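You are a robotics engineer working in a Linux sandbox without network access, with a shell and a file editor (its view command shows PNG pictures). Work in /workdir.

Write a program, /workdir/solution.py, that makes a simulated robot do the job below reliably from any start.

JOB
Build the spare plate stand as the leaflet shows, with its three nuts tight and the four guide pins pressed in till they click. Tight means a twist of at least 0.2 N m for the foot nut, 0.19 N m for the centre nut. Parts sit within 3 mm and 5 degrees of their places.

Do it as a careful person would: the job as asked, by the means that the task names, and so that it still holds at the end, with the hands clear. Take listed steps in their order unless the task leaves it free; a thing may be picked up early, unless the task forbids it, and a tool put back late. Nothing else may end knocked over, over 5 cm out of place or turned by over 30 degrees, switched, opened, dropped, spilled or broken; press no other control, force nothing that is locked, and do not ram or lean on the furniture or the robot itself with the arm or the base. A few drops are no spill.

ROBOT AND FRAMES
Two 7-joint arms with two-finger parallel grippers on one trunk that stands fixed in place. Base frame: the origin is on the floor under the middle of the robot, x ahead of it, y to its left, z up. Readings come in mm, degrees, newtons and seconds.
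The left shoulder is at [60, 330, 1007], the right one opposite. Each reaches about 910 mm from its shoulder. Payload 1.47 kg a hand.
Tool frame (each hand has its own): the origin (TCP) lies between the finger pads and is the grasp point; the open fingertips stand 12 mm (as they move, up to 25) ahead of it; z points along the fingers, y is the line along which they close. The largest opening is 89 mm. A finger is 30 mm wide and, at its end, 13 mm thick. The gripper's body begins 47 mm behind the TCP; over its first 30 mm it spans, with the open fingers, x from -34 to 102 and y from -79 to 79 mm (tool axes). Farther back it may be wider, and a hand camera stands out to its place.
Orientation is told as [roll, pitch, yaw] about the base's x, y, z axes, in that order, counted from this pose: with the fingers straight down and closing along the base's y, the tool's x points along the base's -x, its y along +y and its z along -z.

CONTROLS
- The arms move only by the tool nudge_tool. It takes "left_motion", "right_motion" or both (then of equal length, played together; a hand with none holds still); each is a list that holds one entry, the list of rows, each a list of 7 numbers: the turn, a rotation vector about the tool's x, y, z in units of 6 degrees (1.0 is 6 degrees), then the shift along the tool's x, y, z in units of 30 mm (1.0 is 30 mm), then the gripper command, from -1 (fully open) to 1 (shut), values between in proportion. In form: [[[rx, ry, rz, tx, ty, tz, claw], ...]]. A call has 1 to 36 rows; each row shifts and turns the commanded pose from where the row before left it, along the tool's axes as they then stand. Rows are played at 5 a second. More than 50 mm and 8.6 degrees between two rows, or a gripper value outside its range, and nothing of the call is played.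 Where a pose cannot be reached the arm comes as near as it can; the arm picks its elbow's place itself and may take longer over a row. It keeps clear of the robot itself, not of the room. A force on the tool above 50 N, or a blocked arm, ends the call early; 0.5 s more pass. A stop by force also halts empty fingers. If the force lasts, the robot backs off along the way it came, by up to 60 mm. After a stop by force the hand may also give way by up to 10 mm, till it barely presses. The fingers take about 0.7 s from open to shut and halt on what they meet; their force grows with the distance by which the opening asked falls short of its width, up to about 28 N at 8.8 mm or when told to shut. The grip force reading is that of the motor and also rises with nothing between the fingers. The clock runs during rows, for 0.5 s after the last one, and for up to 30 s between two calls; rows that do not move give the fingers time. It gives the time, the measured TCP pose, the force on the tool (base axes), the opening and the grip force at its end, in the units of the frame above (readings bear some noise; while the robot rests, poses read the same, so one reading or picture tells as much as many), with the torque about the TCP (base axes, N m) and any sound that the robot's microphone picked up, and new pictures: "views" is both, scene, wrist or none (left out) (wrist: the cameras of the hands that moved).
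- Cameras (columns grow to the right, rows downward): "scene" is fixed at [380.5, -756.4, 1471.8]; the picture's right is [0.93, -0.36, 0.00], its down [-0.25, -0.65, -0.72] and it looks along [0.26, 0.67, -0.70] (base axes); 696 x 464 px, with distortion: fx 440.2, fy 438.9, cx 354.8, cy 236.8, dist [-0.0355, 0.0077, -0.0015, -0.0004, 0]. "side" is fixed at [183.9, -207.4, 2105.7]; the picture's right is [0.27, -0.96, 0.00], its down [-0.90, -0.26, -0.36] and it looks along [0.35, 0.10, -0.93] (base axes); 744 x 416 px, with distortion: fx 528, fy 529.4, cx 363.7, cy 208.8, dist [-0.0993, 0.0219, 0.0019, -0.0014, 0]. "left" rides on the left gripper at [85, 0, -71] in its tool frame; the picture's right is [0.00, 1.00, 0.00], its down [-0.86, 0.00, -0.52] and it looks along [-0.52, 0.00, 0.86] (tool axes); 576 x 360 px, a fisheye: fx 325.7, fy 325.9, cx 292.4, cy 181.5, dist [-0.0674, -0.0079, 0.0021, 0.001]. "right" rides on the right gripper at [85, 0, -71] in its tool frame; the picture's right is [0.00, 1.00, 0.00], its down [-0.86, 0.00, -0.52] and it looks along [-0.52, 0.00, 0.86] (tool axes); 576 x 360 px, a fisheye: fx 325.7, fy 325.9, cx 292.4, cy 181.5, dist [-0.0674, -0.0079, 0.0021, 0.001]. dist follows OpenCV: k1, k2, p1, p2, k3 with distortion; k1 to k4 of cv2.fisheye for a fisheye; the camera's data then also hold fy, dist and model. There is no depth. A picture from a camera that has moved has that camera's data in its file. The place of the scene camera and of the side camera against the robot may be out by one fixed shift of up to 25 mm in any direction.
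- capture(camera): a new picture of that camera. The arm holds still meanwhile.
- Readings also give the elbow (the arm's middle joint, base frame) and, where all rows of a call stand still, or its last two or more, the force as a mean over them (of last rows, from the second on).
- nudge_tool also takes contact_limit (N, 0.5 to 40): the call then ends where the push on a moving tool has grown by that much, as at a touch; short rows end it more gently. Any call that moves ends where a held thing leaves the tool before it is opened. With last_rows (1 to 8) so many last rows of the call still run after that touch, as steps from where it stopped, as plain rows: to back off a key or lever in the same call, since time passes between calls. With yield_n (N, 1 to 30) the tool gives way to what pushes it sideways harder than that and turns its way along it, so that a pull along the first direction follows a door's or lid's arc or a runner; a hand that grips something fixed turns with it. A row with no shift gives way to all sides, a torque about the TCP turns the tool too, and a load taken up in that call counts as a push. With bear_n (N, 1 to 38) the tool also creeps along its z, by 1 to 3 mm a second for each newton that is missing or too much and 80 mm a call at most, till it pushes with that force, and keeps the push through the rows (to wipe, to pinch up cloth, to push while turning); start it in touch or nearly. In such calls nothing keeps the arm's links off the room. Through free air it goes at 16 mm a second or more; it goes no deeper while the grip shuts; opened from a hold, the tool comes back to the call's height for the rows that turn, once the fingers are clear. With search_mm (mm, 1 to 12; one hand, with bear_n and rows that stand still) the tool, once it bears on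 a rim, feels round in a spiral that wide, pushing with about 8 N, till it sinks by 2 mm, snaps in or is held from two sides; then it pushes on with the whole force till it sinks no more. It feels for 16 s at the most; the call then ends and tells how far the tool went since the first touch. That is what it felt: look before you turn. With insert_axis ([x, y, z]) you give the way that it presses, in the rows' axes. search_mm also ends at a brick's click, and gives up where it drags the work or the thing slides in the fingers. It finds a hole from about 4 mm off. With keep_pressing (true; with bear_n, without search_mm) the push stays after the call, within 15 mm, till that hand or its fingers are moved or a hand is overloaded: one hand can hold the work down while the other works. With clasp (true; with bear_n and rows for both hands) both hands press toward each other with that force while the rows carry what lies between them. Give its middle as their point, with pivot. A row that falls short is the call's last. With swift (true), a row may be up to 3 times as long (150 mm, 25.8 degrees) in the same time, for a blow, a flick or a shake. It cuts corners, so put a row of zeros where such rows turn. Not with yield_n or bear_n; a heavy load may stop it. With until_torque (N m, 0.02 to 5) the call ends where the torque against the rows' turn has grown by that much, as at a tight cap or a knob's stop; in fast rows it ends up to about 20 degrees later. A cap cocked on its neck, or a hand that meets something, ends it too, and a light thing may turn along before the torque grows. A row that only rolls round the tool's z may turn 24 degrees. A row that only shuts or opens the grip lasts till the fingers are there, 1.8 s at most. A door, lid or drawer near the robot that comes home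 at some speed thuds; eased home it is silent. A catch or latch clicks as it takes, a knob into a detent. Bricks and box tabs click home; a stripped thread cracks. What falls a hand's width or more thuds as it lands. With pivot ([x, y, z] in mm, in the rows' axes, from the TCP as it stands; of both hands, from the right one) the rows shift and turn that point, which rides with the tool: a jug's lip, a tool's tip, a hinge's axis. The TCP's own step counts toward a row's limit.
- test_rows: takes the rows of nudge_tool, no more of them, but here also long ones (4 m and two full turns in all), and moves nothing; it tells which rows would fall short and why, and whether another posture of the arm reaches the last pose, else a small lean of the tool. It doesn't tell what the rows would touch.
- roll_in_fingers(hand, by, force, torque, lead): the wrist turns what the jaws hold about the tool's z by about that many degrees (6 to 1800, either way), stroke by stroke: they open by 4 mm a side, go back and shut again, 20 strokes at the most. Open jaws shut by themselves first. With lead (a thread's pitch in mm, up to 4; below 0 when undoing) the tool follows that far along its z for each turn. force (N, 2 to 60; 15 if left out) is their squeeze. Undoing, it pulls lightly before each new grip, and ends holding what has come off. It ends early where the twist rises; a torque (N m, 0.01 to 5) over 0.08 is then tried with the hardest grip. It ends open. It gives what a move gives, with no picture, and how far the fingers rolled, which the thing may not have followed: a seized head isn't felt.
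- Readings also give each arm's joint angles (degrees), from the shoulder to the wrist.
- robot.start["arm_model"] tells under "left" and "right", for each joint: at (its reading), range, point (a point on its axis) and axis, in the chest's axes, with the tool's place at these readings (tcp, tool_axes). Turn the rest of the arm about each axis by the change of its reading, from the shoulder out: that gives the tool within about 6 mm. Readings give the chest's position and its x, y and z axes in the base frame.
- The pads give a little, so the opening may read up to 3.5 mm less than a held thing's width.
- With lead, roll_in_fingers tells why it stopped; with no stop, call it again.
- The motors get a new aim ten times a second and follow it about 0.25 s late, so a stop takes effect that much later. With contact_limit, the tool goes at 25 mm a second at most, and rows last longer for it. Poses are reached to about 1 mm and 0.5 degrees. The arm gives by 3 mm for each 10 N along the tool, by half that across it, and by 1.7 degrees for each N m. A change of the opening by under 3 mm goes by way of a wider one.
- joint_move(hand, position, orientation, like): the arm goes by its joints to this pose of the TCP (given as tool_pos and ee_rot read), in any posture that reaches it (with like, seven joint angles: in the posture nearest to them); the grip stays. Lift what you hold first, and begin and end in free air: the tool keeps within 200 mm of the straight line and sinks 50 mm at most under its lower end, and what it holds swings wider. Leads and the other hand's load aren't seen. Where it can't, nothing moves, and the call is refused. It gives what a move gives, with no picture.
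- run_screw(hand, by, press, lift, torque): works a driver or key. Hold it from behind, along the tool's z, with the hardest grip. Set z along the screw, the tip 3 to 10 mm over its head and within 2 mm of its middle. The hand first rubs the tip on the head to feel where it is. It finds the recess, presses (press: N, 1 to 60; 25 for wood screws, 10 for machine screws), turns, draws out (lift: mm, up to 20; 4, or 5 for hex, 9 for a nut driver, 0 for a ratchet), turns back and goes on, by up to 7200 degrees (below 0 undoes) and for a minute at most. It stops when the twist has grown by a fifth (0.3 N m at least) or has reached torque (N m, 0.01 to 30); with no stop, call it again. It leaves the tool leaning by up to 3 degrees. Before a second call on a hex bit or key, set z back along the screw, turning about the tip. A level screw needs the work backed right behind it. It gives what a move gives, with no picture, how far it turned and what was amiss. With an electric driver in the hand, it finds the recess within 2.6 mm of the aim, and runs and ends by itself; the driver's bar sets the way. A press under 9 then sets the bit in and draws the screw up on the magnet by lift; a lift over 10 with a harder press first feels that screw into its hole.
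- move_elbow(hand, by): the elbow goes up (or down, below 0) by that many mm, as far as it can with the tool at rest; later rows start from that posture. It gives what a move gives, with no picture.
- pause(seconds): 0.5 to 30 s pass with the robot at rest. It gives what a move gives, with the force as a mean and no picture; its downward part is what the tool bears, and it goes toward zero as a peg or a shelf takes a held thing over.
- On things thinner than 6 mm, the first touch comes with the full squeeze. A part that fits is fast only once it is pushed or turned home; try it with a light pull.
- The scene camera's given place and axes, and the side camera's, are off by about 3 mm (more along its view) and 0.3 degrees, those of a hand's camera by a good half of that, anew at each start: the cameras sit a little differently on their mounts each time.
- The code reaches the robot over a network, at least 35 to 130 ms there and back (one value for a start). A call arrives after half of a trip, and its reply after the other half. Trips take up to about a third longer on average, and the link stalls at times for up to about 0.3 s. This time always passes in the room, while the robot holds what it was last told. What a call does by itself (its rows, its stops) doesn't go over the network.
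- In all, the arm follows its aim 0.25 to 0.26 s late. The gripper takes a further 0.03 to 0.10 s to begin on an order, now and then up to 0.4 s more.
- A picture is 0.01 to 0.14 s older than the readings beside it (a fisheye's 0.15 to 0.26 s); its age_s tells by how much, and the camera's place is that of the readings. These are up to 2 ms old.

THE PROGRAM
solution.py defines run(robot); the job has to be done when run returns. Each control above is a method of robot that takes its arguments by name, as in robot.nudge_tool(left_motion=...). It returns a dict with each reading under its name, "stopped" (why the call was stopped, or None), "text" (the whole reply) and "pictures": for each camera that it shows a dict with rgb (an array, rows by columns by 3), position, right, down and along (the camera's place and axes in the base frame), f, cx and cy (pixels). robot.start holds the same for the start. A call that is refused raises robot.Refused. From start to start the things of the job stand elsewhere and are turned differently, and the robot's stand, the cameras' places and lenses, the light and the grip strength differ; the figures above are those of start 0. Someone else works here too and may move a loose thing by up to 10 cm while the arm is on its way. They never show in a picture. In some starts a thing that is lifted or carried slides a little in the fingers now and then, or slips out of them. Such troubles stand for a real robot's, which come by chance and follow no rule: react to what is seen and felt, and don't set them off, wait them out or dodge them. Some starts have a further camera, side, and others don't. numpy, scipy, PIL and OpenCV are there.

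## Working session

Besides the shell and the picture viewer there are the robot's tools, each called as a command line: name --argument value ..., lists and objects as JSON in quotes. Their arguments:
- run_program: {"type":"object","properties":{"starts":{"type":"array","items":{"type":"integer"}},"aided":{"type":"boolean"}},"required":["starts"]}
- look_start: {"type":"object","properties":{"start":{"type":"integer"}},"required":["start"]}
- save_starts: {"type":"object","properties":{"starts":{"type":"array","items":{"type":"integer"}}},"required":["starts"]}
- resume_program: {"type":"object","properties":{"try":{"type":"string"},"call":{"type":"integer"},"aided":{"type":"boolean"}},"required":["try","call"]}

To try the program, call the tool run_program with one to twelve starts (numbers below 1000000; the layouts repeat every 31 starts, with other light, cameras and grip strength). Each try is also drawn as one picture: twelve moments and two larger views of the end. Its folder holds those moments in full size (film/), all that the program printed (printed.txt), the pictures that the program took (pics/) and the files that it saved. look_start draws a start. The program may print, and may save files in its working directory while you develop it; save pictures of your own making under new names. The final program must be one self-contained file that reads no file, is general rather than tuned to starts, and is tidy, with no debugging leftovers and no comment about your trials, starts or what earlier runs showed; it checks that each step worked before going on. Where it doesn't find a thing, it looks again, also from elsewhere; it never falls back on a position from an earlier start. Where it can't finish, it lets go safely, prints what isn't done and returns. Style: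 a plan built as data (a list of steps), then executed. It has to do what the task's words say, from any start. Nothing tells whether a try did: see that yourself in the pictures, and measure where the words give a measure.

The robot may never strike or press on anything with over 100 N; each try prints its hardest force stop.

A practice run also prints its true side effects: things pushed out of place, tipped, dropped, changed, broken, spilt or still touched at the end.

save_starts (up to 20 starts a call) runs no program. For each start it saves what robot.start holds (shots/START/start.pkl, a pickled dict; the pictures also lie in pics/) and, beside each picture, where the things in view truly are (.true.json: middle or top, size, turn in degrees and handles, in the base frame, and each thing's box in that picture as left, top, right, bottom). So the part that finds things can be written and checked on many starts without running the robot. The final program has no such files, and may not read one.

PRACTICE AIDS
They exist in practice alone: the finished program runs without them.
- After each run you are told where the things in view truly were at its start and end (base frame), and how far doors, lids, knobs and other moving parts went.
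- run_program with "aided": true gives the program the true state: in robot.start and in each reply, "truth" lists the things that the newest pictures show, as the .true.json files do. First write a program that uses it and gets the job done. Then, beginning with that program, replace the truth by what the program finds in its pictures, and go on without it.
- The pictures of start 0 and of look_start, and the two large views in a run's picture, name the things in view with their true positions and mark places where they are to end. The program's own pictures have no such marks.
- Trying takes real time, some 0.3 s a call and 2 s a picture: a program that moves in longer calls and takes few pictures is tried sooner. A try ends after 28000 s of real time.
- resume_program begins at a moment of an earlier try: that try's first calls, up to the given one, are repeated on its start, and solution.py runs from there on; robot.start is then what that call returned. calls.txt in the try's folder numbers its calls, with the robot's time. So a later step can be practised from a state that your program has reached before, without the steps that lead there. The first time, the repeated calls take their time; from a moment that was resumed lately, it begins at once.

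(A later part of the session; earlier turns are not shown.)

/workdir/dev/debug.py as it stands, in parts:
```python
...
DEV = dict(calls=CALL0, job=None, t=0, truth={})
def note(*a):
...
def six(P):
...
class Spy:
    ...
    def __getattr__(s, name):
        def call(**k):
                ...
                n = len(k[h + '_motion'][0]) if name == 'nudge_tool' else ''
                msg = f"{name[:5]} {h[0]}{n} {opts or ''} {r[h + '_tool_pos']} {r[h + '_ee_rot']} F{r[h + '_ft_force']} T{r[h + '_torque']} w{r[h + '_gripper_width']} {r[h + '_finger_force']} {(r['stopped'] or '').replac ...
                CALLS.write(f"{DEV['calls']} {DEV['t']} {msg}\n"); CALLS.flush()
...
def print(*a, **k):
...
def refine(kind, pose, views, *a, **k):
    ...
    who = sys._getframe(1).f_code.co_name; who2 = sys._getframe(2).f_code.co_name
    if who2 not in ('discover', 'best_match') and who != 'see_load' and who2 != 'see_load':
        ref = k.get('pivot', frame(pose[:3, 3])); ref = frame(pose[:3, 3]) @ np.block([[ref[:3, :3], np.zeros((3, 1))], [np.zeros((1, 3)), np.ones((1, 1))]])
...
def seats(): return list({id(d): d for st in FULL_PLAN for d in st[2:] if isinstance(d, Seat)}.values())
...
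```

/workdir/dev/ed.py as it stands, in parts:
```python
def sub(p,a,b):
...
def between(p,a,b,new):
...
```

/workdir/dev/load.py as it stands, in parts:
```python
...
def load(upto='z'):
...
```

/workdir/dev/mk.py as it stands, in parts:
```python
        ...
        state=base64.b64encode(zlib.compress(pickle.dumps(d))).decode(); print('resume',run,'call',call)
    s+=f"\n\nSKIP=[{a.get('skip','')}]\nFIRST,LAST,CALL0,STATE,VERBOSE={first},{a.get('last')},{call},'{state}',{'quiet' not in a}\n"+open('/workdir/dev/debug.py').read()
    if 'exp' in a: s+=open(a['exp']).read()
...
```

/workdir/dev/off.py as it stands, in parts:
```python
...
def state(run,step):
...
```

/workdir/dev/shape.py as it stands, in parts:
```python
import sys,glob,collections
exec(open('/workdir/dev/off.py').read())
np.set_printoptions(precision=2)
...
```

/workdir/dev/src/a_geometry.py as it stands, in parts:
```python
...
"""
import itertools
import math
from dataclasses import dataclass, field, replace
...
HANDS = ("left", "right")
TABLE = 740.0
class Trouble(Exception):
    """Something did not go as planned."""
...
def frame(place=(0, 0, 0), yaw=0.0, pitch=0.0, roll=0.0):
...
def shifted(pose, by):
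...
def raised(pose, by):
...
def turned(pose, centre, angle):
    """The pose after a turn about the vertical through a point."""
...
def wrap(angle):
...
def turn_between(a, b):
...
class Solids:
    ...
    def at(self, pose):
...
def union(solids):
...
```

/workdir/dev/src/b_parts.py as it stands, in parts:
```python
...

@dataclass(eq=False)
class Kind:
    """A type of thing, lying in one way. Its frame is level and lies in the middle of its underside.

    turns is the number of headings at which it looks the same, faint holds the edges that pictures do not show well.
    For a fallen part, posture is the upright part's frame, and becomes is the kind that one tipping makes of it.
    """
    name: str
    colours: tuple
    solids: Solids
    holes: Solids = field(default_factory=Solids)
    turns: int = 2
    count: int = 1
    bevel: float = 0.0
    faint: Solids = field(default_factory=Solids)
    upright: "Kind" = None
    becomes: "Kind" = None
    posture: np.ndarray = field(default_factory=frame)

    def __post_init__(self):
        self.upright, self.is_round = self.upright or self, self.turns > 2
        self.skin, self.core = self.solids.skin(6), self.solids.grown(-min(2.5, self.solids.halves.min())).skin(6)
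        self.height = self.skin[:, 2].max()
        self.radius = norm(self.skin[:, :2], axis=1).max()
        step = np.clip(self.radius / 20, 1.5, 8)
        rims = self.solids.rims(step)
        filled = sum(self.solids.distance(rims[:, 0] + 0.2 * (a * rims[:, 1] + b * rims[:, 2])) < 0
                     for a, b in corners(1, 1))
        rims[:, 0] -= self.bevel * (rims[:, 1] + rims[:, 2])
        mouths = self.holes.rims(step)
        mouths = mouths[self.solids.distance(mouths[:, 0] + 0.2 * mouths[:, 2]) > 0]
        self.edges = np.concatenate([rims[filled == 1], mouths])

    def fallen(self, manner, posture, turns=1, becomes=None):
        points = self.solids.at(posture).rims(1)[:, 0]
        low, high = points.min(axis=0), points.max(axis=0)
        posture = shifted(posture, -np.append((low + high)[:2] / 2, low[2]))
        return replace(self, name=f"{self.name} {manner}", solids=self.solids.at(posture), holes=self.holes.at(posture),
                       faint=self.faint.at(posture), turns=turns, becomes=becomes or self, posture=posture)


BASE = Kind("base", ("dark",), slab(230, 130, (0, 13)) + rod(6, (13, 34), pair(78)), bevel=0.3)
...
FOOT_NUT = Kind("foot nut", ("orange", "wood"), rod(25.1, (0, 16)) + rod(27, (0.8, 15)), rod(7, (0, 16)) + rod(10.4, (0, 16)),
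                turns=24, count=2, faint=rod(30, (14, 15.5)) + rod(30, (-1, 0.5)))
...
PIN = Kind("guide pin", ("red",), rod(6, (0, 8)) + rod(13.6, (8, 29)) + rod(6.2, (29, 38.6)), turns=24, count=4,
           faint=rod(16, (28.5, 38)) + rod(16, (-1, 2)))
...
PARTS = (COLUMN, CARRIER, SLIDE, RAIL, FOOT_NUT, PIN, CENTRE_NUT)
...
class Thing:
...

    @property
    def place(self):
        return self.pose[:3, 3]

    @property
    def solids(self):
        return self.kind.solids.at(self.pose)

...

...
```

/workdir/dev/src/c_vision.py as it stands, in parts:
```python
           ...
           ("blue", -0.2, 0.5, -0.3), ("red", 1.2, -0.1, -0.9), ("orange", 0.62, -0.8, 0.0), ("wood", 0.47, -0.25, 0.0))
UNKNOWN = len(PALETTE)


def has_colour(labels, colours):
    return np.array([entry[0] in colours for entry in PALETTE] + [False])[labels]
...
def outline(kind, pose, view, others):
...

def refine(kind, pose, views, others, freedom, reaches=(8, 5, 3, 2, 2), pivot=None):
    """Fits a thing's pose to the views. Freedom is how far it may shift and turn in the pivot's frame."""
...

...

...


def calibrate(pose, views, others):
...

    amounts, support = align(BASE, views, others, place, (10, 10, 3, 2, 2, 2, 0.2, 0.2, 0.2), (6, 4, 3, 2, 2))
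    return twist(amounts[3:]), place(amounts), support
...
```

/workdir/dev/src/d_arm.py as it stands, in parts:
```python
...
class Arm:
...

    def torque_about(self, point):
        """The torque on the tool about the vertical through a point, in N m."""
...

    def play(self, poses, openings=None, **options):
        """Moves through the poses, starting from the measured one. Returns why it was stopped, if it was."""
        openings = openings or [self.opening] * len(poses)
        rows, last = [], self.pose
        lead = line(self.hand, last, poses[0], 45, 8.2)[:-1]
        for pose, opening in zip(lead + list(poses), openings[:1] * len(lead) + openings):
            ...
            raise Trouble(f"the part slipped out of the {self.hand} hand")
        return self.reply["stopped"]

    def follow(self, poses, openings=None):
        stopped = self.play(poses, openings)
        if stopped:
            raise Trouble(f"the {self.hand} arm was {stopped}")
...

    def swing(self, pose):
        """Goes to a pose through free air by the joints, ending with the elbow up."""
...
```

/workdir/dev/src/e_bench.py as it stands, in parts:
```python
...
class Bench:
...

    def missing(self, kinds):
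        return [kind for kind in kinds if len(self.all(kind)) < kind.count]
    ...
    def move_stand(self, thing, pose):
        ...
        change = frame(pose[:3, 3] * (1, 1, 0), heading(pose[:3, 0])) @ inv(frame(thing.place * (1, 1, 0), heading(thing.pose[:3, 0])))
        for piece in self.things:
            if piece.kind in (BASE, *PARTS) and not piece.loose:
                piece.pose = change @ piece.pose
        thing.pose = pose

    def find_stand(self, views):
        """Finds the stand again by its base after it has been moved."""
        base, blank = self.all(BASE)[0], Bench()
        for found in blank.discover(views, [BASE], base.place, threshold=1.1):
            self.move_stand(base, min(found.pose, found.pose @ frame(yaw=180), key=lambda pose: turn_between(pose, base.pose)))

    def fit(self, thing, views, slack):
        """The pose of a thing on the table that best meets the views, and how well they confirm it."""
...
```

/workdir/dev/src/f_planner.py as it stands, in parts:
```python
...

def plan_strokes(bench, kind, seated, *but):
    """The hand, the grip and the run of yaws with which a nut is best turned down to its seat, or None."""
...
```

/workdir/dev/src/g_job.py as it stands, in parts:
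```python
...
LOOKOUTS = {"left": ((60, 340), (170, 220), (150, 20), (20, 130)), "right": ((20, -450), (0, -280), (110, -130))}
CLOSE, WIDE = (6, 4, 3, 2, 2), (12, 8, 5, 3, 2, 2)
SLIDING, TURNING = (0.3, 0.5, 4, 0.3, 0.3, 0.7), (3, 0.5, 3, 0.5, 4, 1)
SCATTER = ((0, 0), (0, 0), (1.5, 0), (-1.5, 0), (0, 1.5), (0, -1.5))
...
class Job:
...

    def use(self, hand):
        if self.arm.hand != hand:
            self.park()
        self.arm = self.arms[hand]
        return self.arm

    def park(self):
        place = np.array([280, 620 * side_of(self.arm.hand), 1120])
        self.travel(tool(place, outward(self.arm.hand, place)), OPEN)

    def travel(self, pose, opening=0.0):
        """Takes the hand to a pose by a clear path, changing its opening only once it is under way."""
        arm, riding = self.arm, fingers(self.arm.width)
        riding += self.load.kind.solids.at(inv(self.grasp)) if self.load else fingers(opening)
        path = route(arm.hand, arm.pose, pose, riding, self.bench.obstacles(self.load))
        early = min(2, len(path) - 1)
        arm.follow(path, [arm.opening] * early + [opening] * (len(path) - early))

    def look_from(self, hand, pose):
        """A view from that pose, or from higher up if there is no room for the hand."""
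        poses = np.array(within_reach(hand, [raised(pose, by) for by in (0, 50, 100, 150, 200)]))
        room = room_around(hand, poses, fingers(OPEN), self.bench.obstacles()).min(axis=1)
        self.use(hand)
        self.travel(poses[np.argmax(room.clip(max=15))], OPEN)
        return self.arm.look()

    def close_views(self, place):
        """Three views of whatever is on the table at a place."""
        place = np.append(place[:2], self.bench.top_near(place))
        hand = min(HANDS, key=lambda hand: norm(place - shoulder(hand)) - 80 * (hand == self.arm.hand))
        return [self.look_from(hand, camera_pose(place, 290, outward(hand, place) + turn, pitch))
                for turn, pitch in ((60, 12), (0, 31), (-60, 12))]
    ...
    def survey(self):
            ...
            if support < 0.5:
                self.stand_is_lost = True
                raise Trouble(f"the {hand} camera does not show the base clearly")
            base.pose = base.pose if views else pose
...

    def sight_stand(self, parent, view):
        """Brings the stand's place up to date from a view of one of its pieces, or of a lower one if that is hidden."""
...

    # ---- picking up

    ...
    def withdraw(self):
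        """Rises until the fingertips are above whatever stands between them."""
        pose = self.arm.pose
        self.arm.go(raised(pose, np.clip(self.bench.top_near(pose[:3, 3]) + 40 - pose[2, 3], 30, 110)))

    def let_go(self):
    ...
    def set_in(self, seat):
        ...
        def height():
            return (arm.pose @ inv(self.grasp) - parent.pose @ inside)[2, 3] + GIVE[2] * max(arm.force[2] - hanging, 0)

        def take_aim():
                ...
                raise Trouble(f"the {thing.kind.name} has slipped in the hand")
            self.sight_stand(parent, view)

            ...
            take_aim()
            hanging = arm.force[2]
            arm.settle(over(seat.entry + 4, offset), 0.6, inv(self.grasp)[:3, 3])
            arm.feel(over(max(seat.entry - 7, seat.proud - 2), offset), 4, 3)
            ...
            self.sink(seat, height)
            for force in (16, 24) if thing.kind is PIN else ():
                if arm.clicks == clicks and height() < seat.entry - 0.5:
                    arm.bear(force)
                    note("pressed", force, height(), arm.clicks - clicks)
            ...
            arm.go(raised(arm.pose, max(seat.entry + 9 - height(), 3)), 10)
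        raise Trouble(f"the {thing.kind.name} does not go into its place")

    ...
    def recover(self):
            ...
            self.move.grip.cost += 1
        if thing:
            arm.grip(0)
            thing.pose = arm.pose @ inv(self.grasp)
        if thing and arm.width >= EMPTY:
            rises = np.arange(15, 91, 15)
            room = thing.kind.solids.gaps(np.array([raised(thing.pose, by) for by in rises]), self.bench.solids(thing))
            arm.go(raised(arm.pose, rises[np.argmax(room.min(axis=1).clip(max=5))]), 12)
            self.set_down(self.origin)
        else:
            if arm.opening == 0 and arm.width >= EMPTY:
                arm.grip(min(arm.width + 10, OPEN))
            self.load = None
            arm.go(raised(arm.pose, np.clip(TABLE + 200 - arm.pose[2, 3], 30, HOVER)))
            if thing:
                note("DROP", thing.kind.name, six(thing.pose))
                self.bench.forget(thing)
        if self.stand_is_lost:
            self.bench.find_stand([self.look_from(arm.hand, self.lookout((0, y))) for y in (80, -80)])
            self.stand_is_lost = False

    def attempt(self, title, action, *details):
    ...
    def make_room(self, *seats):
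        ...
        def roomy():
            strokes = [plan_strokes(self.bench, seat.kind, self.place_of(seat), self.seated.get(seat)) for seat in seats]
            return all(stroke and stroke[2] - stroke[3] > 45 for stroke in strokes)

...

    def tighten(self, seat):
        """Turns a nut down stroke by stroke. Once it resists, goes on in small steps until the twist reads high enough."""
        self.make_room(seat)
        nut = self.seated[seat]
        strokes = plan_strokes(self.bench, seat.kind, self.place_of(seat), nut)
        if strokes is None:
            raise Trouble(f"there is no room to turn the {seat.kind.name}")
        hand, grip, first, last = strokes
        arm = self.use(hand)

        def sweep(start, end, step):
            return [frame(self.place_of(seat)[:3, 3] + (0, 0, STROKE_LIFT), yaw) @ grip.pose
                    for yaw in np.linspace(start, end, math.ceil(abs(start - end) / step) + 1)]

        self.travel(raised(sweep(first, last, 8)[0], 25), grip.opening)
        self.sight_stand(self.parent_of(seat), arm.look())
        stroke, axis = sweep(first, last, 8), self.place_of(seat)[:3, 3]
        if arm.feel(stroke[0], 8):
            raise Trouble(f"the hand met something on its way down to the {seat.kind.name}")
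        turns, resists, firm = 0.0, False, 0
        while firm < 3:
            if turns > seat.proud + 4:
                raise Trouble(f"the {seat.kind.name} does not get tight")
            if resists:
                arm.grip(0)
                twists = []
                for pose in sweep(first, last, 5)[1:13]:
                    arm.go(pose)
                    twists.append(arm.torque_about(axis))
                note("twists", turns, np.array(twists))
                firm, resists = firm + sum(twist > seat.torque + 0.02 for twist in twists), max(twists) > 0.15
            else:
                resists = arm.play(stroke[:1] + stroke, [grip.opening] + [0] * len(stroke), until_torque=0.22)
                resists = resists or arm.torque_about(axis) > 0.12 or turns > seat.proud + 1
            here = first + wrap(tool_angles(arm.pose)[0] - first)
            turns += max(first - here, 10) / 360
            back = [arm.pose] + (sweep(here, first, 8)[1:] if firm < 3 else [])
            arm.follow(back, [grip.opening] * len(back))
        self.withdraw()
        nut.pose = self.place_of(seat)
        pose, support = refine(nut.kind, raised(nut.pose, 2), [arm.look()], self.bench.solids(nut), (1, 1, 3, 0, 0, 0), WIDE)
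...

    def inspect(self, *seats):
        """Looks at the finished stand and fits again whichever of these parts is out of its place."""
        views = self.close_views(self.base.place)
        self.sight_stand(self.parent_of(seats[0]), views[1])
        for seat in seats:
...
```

```bash
cd /workdir; cat > /tmp/e.py <<'EOF'
exec(open('dev/ed.py').read())
# ---- arm
sub('d_arm.py','''    def play(self, poses, openings=None, **options):
        """Moves through the poses, starting from the measured one. Returns why it was stopped, if it was."""
        openings = openings or [self.opening] * len(poses)
        rows, last = [], self.pose
''','''    def play(self, poses, openings=None, start=None, **options):
        """Moves through the poses, from the measured one unless told another start. Returns why it was stopped, if it was."""
        openings = openings or [self.opening] * len(poses)
        rows, last = [], self.pose if start is None else start
''')
sub('d_arm.py','''        return self.reply["stopped"]

    def follow(self, poses, openings=None):
        stopped = self.play(poses, openings)
''','''        if "out of reach" in self.reply["text"] and not self.reply["stopped"] and norm((last - self.pose)[:3, 3]) > 15:
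            raise Trouble(f"the {self.hand} arm falls short of where it should go")
        return self.reply["stopped"]

    def follow(self, poses, openings=None, start=None):
        stopped = self.play(poses, openings, start)
''')
sub('d_arm.py','''    def torque_about(self, point):''','''    @property
    def swivel(self):
        """How far the upper arm has turned about itself, away from the posture with the elbow on top."""
        return abs(self.read("joint angles")[2])

    def torque_about(self, point):''')
sub('d_arm.py','''    def swing(self, pose):''','''    def raise_elbow(self):
        if 30 < self.swivel < 90:
            self.call("move_elbow", hand=self.hand, by=150)

    def swing(self, pose):''')
# ---- planner
between('f_planner.py','def plan_strokes(',None,'''@dataclass(eq=False)
class Strokes:
    """How a nut is turned: the hand, the grip, the yaws between which it swings and the yaw at which it comes and goes."""
    hand: str
    grip: Grip
    first: float
    last: float
    entry: float


def plan_strokes(bench, kind, seated, *but):
    """The best strokes with which to turn a nut down to its seat, or None."""
    best, best_score = None, -np.inf
    solids = bench.obstacles(*but).near(seated[:3, 3], 400)
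    for hand, grip in itertools.product(HANDS, GRIPS[kind]):
        if grip.cost >= 3 or grip.opening < grip.width + 10:
            continue
        yaws = outward(hand, seated[:3, 3]) + np.arange(140, -141, -10)
        poses = np.array([frame(seated[:3, 3], yaw) @ grip.pose for yaw in yaws])
        costs, entries = (Posture(hand, raised(poses, rise)).strain + crowding(hand, poses, grip, solids, rise) for rise in (10, HOVER))
        for first, steps in itertools.product(range(len(yaws)), range(4, 13)):
            run = slice(first, first + steps + 1)
            score = 4 * math.log(steps) - costs[run].max() - entries[run].min() / 2 - grip.cost / 2
            if first + steps < len(yaws) and score > best_score:
                best, best_score = Strokes(hand, grip, *yaws[run][[0, -1, entries[run].argmin()]]), score
    return best


def legs(pose, top):
    """Ways from a pose up to a height: straight, slanting along the tool, or with a step aside first."""
    rise = top - pose[2, 3]
    yield [pose, raised(pose, rise)]
    yield [pose, shifted(pose, (*(-min(rise, 120) * pose[:2, 2]), rise))]
    for distance, angle in itertools.product((40, 90), range(0, 360, 45)):
        aside = shifted(pose, distance * frame(yaw=angle)[:3, 0])
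        yield [pose, aside, raised(aside, rise)]


def route(hand, start, end, riding, solids):
    """A path up, across and down that keeps the hand and what it holds well clear of everything. Low and plain ones come first."""
    ends = np.array([start, end])
    end_room = room_around(hand, ends, riding, solids)
    if end_room[1].min() < -2:
        raise Trouble("there is no room for the hand")

    def best_of(ways, enough):
        best = -np.inf, None, None
        for stops in ways:
            path = [pose for a, b in zip(stops, stops[1:]) if not np.allclose(a, b) for pose in line(hand, a, b, 36)]
            path = np.array(within_reach(hand, path or stops[-1:]))
            room, away = room_around(hand, path, riding, solids), norm(path[:, :3, 3] - ends[:, None, :3, 3], axis=2)
            needed, wanted = (np.minimum(cap, (end_room[:, None].clip(max=near) - 1 + gain * away[..., None]).min(axis=0))
                              for cap, near, gain in ((6, 3, 0.02), (28, 8, 0.25)))
            score = (room - wanted).min() + 50 * min((room - needed).min(), 0)
            if score > best[0] + 2:
                best = score, stops, list(path)
            if best[0] >= enough:
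                break
        return best

    def crossings(enough):
        low = max(start[2, 3], end[2, 3])
        for pull, top in itertools.product((0, 120), np.arange(low, max(low, 1120) + 1, 30)):
            up, down = (best_of(legs(pose, top), enough)[1] for pose in (start, end))
            yield up + [shifted(leg[-1], (-pull, 0, 0)) for leg in (up, down)] + down[::-1]

    score, _, path = best_of(crossings(-12), -2)
    if score < -150:
        raise Trouble("there is no clear path")
    return path
''')
# ---- bench
sub('e_bench.py','''        for piece in self.things:
            if piece.kind in (BASE, *PARTS) and not piece.loose:
                piece.pose = change @ piece.pose
        thing.pose = pose
''','''        for piece in self.pieces:
            piece.pose = change @ piece.pose
        thing.pose = pose

    def track_stand(self, views):
        """Follows the stand, as a whole, if it has been pushed a little. Returns whether the views show it."""
        pieces, pose = self.pieces, self.all(BASE)[0].pose
        stand = Thing(Kind("stand", (), *(union(getattr(piece.kind, part).at(inv(pose) @ piece.pose) for piece in pieces)
                                          for part in ("solids", "holes", "faint")), bevel=BASE.bevel), pose)
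        others = self.solids(*pieces)
        found, support = refine(stand.kind, pose, views, others, (2, 2, 0.2, 0.05, 0.05, 1), CLOSE)
        for shift in itertools.product((0, 8, -8), (0, 8, -8), (0,)) if support < 0.8 else ():
            trial = refine(stand.kind, pose @ frame(shift), views, others, (6, 6, 0.2, 0.05, 0.05, 4), WIDE)
            if trial[1] > support + 0.05:
                found, support = trial
        DEV["stand"] = support, six(inv(pose) @ found)
        if support > 0.5:
            self.move_stand(stand, found)
        return support > 0.5
''')
sub('e_bench.py','''    def missing(self, kinds):''','''    @property
    def pieces(self):
        """The base and what has been built on it."""
        return [thing for thing in self.things if thing.kind in (BASE, *PARTS) and not thing.loose]

    def missing(self, kinds):''')
sub('e_bench.py','''key=lambda pose: turn_between(pose, base.pose)))
''','''key=lambda pose: turn_between(pose, base.pose)))
        return self.track_stand(views)
''')
sub('e_bench.py','''        """Finds the stand again by its base after it has been moved."""''','''        """Finds the stand again by its base after it has been moved. Returns whether it could."""''')
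sub('b_parts.py','''    holes: Solids = field(default_factory=Solids)
    turns: int = 2
    count: int = 1
    bevel: float = 0.0
    faint: Solids = field(default_factory=Solids)
''','''    holes: Solids = field(default_factory=Solids)
    faint: Solids = field(default_factory=Solids)
    turns: int = 2
    count: int = 1
    bevel: float = 0.0
''')
sub('c_vision.py','UNKNOWN = len(PALETTE)\n','''UNKNOWN = len(PALETTE)
# How many pixels from its expected place an edge is looked for, round by round.
CLOSE, WIDE = (6, 4, 3, 2, 2), (12, 8, 5, 3, 2, 2)
''')
sub('c_vision.py','def refine(kind, pose, views, others, freedom, reaches=(8, 5, 3, 2, 2), pivot=None):','def refine(kind, pose, views, others, freedom, reaches, pivot=None):')
sub('c_vision.py','(10, 10, 3, 2, 2, 2, 0.2, 0.2, 0.2), (6, 4, 3, 2, 2))','(10, 10, 3, 2, 2, 2, 0.2, 0.2, 0.2), CLOSE)')
# ---- job
sub('g_job.py','CLOSE, WIDE = (6, 4, 3, 2, 2), (12, 8, 5, 3, 2, 2)\n','')
between('g_job.py','    def use(self, hand):','    def look_from','''    def use(self, hand):
        if self.arm.hand != hand:
            self.park()
        self.arm = self.arms[hand]
        if self.arm.swivel >= 90:
            self.unwind()
        return self.arm

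    def high_pose(self, x, y):
        place = np.array([x, y * side_of(self.arm.hand), 1120])
        return tool(place, outward(self.arm.hand, place))

    def park(self):
        self.travel(self.high_pose(280, 620), OPEN)

    def unwind(self):
        """Brings an arm that has twisted itself back to its usual posture, high above the table."""
        with contextlib.suppress(Trouble):
            self.travel(self.high_pose(520, 450), OPEN)
        self.arm.swing(self.high_pose(520, 450))

    def travel(self, pose, opening=0.0):
        """Takes the hand to a pose by a clear path, changing its opening only once it is under way."""
        arm, riding = self.arm, fingers(self.arm.width)
        riding += self.load.kind.solids.at(inv(self.grasp)) if self.load else fingers(opening)
        path = route(arm.hand, arm.pose, pose, riding, self.bench.obstacles(self.load))
        early = min(2, len(path) - 1)
        arm.follow(path, [arm.opening] * early + [opening] * (len(path) - early))
        arm.raise_elbow()

''')
sub('a_geometry.py','import itertools\n','import contextlib\nimport itertools\n')
between('g_job.py','    def sight_stand(','    # ---- picking up','''    def sight_stand(self, view, piece=None):
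        """Brings the stand's place up to date from a view: first as a whole, then by the piece that matters, if it shows well."""
        seen = self.bench.track_stand([view])
        note("stand", *DEV["stand"])
        if not seen:
            self.stand_is_lost = True
            raise Trouble("the stand is not where it was")
        if piece and len(outline(piece.kind, piece.pose, view, self.bench.solids(piece))[0]) > 30:
            pose, support = refine(piece.kind, piece.pose, [view], self.bench.solids(piece), (1, 1, 0.2, 0.05, 0.05, 1), CLOSE)
            if support > 0.6:
                self.bench.move_stand(piece, pose)

''')
sub('g_job.py','''            return (arm.pose @ inv(self.grasp) - parent.pose @ inside)[2, 3] + GIVE[2] * max(arm.force[2] - hanging, 0)''','''            return (arm.pose @ inv(self.grasp) - parent.pose @ inside)[2, 3]''')
sub('g_job.py','            hanging = arm.force[2]\n','')
sub('g_job.py','self.sight_stand(parent, view)','self.sight_stand(view, parent)')
sub('g_job.py','''            for force in (16, 24) if thing.kind is PIN else ():
                if arm.clicks == clicks and height() < seat.entry - 0.5:
''','''            for force, highest in ((16, 10), (24, 6.5)) if thing.kind is PIN else ():
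                if arm.clicks == clicks and height() < highest:
''')
sub('g_job.py','''        raise Trouble(f"the {thing.kind.name} does not go into its place")''','''        self.stand_is_lost = True
        raise Trouble(f"the {thing.kind.name} does not go into its place")''')
sub('g_job.py','''        """Rises until the fingertips are above whatever stands between them."""
        pose = self.arm.pose
        self.arm.go(raised(pose, np.clip(self.bench.top_near(pose[:3, 3]) + 40 - pose[2, 3], 30, 110)))
''','''        """Rises until the fingertips are above whatever stands between them, as far as the arm reaches."""
        pose = self.arm.pose
        self.rise(np.clip(self.bench.top_near(pose[:3, 3]) + 40 - pose[2, 3], 30, 110))

    def rise(self, height, step=20.0):
        arm = self.arm
        while height > 30 and Posture(arm.hand, raised(arm.pose, height)).stretch[0] > FULL_STRETCH:
            height -= 10
        arm.go(raised(arm.pose, height), step)
''')
sub('g_job.py','''            arm.go(raised(arm.pose, rises[np.argmax(room.min(axis=1).clip(max=5))]), 12)''','''            self.rise(rises[np.argmax(room.min(axis=1).clip(max=5))], 12)''')
sub('g_job.py','''            arm.go(raised(arm.pose, np.clip(TABLE + 200 - arm.pose[2, 3], 30, HOVER)))
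            if thing:
                note("DROP", thing.kind.name, six(thing.pose))
                self.bench.forget(thing)
        if self.stand_is_lost:
            self.bench.find_stand([self.look_from(arm.hand, self.lookout((0, y))) for y in (80, -80)])
            self.stand_is_lost = False
''','''            if thing:
                note("DROP", thing.kind.name, six(thing.pose))
                self.bench.forget(thing)
            with contextlib.suppress(Trouble):
                self.rise(np.clip(TABLE + 300 - arm.pose[2, 3], 0, HOVER))
            if arm.swivel > 45:
                self.unwind()
        if self.stand_is_lost:
            self.stand_is_lost = not self.bench.find_stand([self.look_from(arm.hand, self.lookout((0, y))) for y in (80, -80)])
''')
sub('g_job.py','stroke and stroke[2] - stroke[3] > 45','stroke and stroke.first - stroke.last > 45')
between('g_job.py','    def tighten(self, seat):','    def inspect(','''    def tighten(self, seat):
        """Turns a nut down stroke by stroke. Once it resists, goes on in small steps until the twist reads high enough."""
        self.make_room(seat)
        nut = self.seated[seat]
        plan = plan_strokes(self.bench, seat.kind, self.place_of(seat), nut)
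        if plan is None:
            raise Trouble(f"there is no room to turn the {seat.kind.name}")
        arm, opening = self.use(plan.hand), plan.grip.opening
        note("strokes", plan.hand, tool_angles(plan.grip.pose)[1], plan.first, plan.last, plan.entry)

        def sweep(start, end):
            return [frame(self.place_of(seat)[:3, 3] + (0, 0, STROKE_LIFT), yaw) @ plan.grip.pose
                    for yaw in np.linspace(start, end, math.ceil(abs(start - end) / 8) + 1)]

        self.travel(raised(sweep(plan.entry, plan.first)[0], 25), opening)
        self.sight_stand(arm.look(), self.parent_of(seat))
        stroke, axis = sweep(plan.first, plan.last), self.place_of(seat)[:3, 3]
        if arm.feel(sweep(plan.entry, plan.first)[0], 8):
            raise Trouble(f"the hand met something on its way down to the {seat.kind.name}")
        arm.follow(sweep(plan.entry, plan.first))
        turns, resists, firm = 0.0, False, 0
        while firm < 3:
            if turns > seat.proud + 4:
                raise Trouble(f"the {seat.kind.name} does not get tight")
            start = None
            if resists:
                twists = self.turn_in_steps(axis, min(plan.first - plan.last, 60))
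                note("twists", turns, np.array(twists))
                firm, resists = firm + sum(twist > seat.torque + 0.02 for twist in twists), max(twists) > 0.15
            else:
                stopped = arm.play(stroke[:1] + stroke, [opening] + [0] * len(stroke), until_torque=0.22)
                resists, start = stopped or arm.torque_about(axis) > 0.12 or turns > seat.proud + 1, None if stopped else stroke[-1]
            here = plan.first + wrap(tool_angles(arm.pose)[0] - plan.first)
            turns += max(plan.first - here, 10) / 360
            back = [arm.pose if start is None else start] + sweep(here, plan.first if firm < 3 else plan.entry)[1:]
            arm.follow(back, [opening] * len(back), start)
        self.withdraw()
        view, nut.pose = arm.look(), self.place_of(seat)
        self.sight_stand(view)
        pose, support = refine(nut.kind, raised(nut.pose, 2), [view], self.bench.solids(nut), (1, 1, 3, 0, 0, 0), WIDE)
        if support > 0.6 and pose[2, 3] - nut.place[2] > seat.proud - 1.5:
            raise Trouble(f"the {seat.kind.name} is stiff but not down on its seat")
        self.fast.add(seat)

    def turn_in_steps(self, axis, angle):
        """Grips a nut and turns it 5 degrees at a time, giving way to sideways force. Returns the twist after each step."""
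        arm, twists = self.arm, []
        arm.grip(0)
        for _ in range(round(angle / 5)):
            arm.follow([shifted(turned(arm.pose, axis, -5), arm.force * GIVE)])
            twists.append(arm.torque_about(axis))
        return twists

''')
sub('g_job.py','self.sight_stand(self.parent_of(seats[0]), views[1])','self.sight_stand(views[1], self.parent_of(seats[0]))')
EOF
python /tmp/e.py; python - <<'EOF'
s=open('/workdir/dev/debug.py').read()
s=s.replace("""{r[h + '_finger_force']} {(""","""{r[h + '_finger_force']} J{[round(j) for j in r[h + '_joint angles'][:3]]} {(""")
s=s.replace("if who2 not in ('discover', 'best_match') and","if who2 not in ('discover', 'best_match') and who != 'track_stand' and")
open('/workdir/dev/debug.py','w').write(s)
s=open('/workdir/dev/off.py').read()
if 'DEV' not in s: open('/workdir/dev/off.py','w').write(s+"DEV={}\ndef note(*a): print(*a)\n")
EOF
cat dev/p1.py; cat dev/load.py
cat > /tmp/t.py <<'EOF'
exec(open('/workdir/dev/off.py').read())
def show(hand,start,end,riding,solids):
    t=time.time()
    try: p=np.array(route(hand,start,end,riding,solids))
    except Trouble as e: print(e); return
    print(len(p),'min room',room_around(hand,p,riding,solids).min(axis=1).round(0),'cpu',round(time.time()-t,2)); print(p[::3,:3,3].round(0).tolist())
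b=state('024_start13',7)
nut=[t for t in b.all(FOOT_NUT) if t.place[1]<0][0]; place=b.all(BASE)[0].pose@frame((-78,0,19))
s=plan_strokes(b,FOOT_NUT,place,nut); print(s.hand,tool_angles(s.grip.pose),s.first,s.last,s.entry)
end=raised(frame(place[:3,3]+(0,0,3),120.9)@[g for g in GRIPS[FOOT_NUT] if abs(tool_angles(g.pose)[1]+25)<1][0].pose,25)
show('left',tool((529.4,-55.2,902.8),89.7,-18),end,fingers(40)+fingers(40),b.obstacles())
b=state('024_start11',6)
p=np.array([280,-620,1120]); 
show('right',tool((485.5,106.5,888),-114.9,-24.1,.7),tool(p,outward('right',p)),fingers(40)+fingers(89),b.obstacles())
b=state('024_start4','end'); pin=b.all(PIN,loose=True)[0]
m=plan_tipping(b,pin,3,16); print(m.hand,m.cost,tool_angles(pin.pose@m.held),tool_angles(m.goal@m.held)); p=np.array([280,620,1120])
show('left',tool(p,outward('left',p)),raised(pin.pose@m.held,HOVER),fingers(89)+fingers(20),b.obstacles())
show('left',raised(pin.pose@m.held,25),raised(m.goal@m.held,45),fingers(14)+pin.kind.solids.at(inv(m.held)),b.obstacles(pin))
EOF
OMP_NUM_THREADS=1 python /tmp/t.py
```

```text
UPTO='f'; exec(open('/workdir/dev/pt.py').read())
SE=[(COLUMN,(0,0,13),21),(FOOT_NUT,(78,0,19),15),(FOOT_NUT,(-78,0,19),15),(SLIDE,(0,0,94),55),(CARRIER,(0,0,162),23),(CENTRE_NUT,(0,0,172),13),(RAIL,(0,31.5,172),7),(RAIL,(0,-31.5,172),7)]+[(PIN,(x,y,164),8) for x,y in corners(62,50)]
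for s in map(int,sys.argv[1:]):
    b=bench_of(s); B=b.all(BASE)[0].pose; t0=time.time(); out=''
    for k,o,e in SE:
        goal=B@frame(o); tag=f' {k.name[:3]}:'
        if k is FOOT_NUT and o[0]>0:
            def arc():
                return min((st[2]-st[3] if st else 0) for st in (plan_strokes(b,k,B@frame((x,0,19))) for x in (78,-78)))
            if arc()<50:
                m=plan_clearing(b,apply(B,[(78,0,19),(-78,0,19)]),lambda:arc()>=50); out+=f'({arc():.0f} '+(f'{m.thing.kind.name} {m.cost:.0f} {m.goal[:2,3]-B[:2,3]}' if m else 'NONE')+')'
                if m: m.thing.pose=m.goal
        for it in range(4):
            m=plan_move(b,b.all(k,True),goal,e+20)
            if not m: t=b.all(k,True)[0]; out+=tag+'NONE'; break
            t=m.thing; pit=tool_angles(m.grip.pose)[1]
            if m.purpose!='fit' or abs(pit)>33 or m.cost>8: out+=f'{tag}{m.hand[0]}{pit:.0f}'+('x' if m.grip.width>75 else '')+f'/{m.cost:.0f}'
            if m.purpose=='fit': break
            out+='>'+m.purpose+' '+t.kind.name+str(m.goal[:2,3])+'>'
            t.pose=m.goal if m.purpose=='stage' else t.pose@frame(yaw=wrap(2*tool_angles(m.grip.pose)[0])/2)
        t.pose=goal; t.loose=False
        if 'nut' in k.name:
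            st=plan_strokes(b,k,t.pose,t); out+='[NONE]' if not st else f'[{st[0][0]}{tool_angles(st[1].pose)[1]:.0f} {st[2]-st[3]:.0f}]'
    print(s,out,f'{time.time()-t0:.0f}s',flush=True)
import glob,types,sys,os
def source(upto='z'):
    return ''.join(open(f).read() for f in sorted(glob.glob('/workdir/dev/src/*.py')) if os.path.basename(f)[0]<=upto)
def load(upto='z'):
    open('/tmp/sol_dev.py','w').write(source(upto))
    sys.path.insert(0,'/tmp'); import importlib; sys.dont_write_bytecode=True
    return importlib.import_module('sol_dev')
left [  0. -25.   0.] 120.93697155777917 50.936971557779174 80.93697155777917
10 min room [22. 24. 26. 25. 21. 26. 26. 10.  9.  3.] cpu 2.25
[[524.0, -61.0, 903.0], [504.0, -73.0, 903.0], [500.0, -79.0, 846.0], [530.0, -53.0, 818.0]]
28 min room [ 12.  36.  69. 102. 134. 167. 202. 201. 201. 201. 201. 204. 212. 224. 240. 259. 279. 301. 309. 310. 310. 312. 313. 318. 327. 340. 350. 350.] cpu 0.1
[[473.0, 94.0, 921.0], [448.0, 68.0, 1021.0], [408.0, 27.0, 1120.0], [448.0, -4.0, 1120.0], [427.0, -101.0, 1120.0], [397.0, -205.0, 1120.0], [368.0, -309.0, 1120.0], [339.0, -412.0, 1120.0], [309.0, -516.0, 1120.0], [280.0, -620.0, 1120.0]]
left 7.410290083131651 [-120.   55.    0.] [-165.  -35.    0.]
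26 min room [348. 348. 348. 349. 349. 349. 347. 338. 308. 278. 249. 222. 196. 173. 153. 125.  99.  75.  53.  37.  28.  16.  16.  20.  10.  10.] cpu 0.21
[[295.0, 589.0, 1120.0], [342.0, 498.0, 1120.0], [388.0, 406.0, 1120.0], [434.0, 315.0, 1120.0], [480.0, 223.0, 1120.0], [511.0, 162.0, 1088.0], [511.0, 162.0, 991.0], [511.0, 162.0, 893.0], [525.0, 148.0, 829.0]]
23 min room [10. 27. 37. 42. 42. 40. 35. 38. 38. 37. 37. 36. 36. 36. 37. 38. 39. 41. 40. 24. 16. 16. 16.] cpu 2.02
[[539.0, 134.0, 818.0], [449.0, 134.0, 818.0], [422.0, 136.0, 818.0], [427.0, 138.0, 818.0], [431.0, 140.0, 818.0], [436.0, 143.0, 818.0], [441.0, 145.0, 818.0], [531.0, 145.0, 818.0]]
```

```bash
cd /workdir && ls && ls dev dev/src && wc -l dev/src/* && cat dev/mk.py
```

```text
dev
pics
runs
shots
solution.py
start0
tt.py
dev:
bias.py
cam0.py
debug.py
e1.py
e2.py
e3.py
e4.py
e5.py
e6.py
e7.py
ed.py
f1.py
f2.py
lib0.py
lib1.py
load.py
mk.py
mont.py
off.py
p1.py
pt.py
shape.py
slips.py
src
src_bak1
src_bak2
src_bak3
tr.sh
vt.py
vv.py
x1.py
x2.py
x3.py
x4.py
x5.py
x6.py

dev/src:
a_geometry.py
b_parts.py
c_vision.py
d_arm.py
e_bench.py
f_planner.py
g_job.py
  199 dev/src/a_geometry.py
  102 dev/src/b_parts.py
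  219 dev/src/c_vision.py
  224 dev/src/d_arm.py
  166 dev/src/e_bench.py
  320 dev/src/f_planner.py
  548 dev/src/g_job.py
 1778 total
# usage: mk.py [final] | [from=RUN:STEP] [last=N] [exp=file] [quiet]
import sys,pickle,base64,zlib
sys.path.insert(0,'/workdir/dev')
from load import source
a=dict(x.split('=') if '=' in x else (x,1) for x in sys.argv[1:])
s=source()
if 'final' not in a:
    first,state,call=0,'',0
    if 'from' in a:
        run,step=a['from'].split(':'); step=step if step=='end' else int(step)
        call,d=pickle.load(open(f'/workdir/runs/{run}/states.pkl','rb'))[step]; first=int(a.get('first',0 if step=='end' else step))
        state=base64.b64encode(zlib.compress(pickle.dumps(d))).decode(); print('resume',run,'call',call)
    s+=f"\n\nSKIP=[{a.get('skip','')}]\nFIRST,LAST,CALL0,STATE,VERBOSE={first},{a.get('last')},{call},'{state}',{'quiet' not in a}\n"+open('/workdir/dev/debug.py').read()
    if 'exp' in a: s+=open(a['exp']).read()
open('/workdir/solution.py','w').write(s); compile(s,'solution.py','exec')
```

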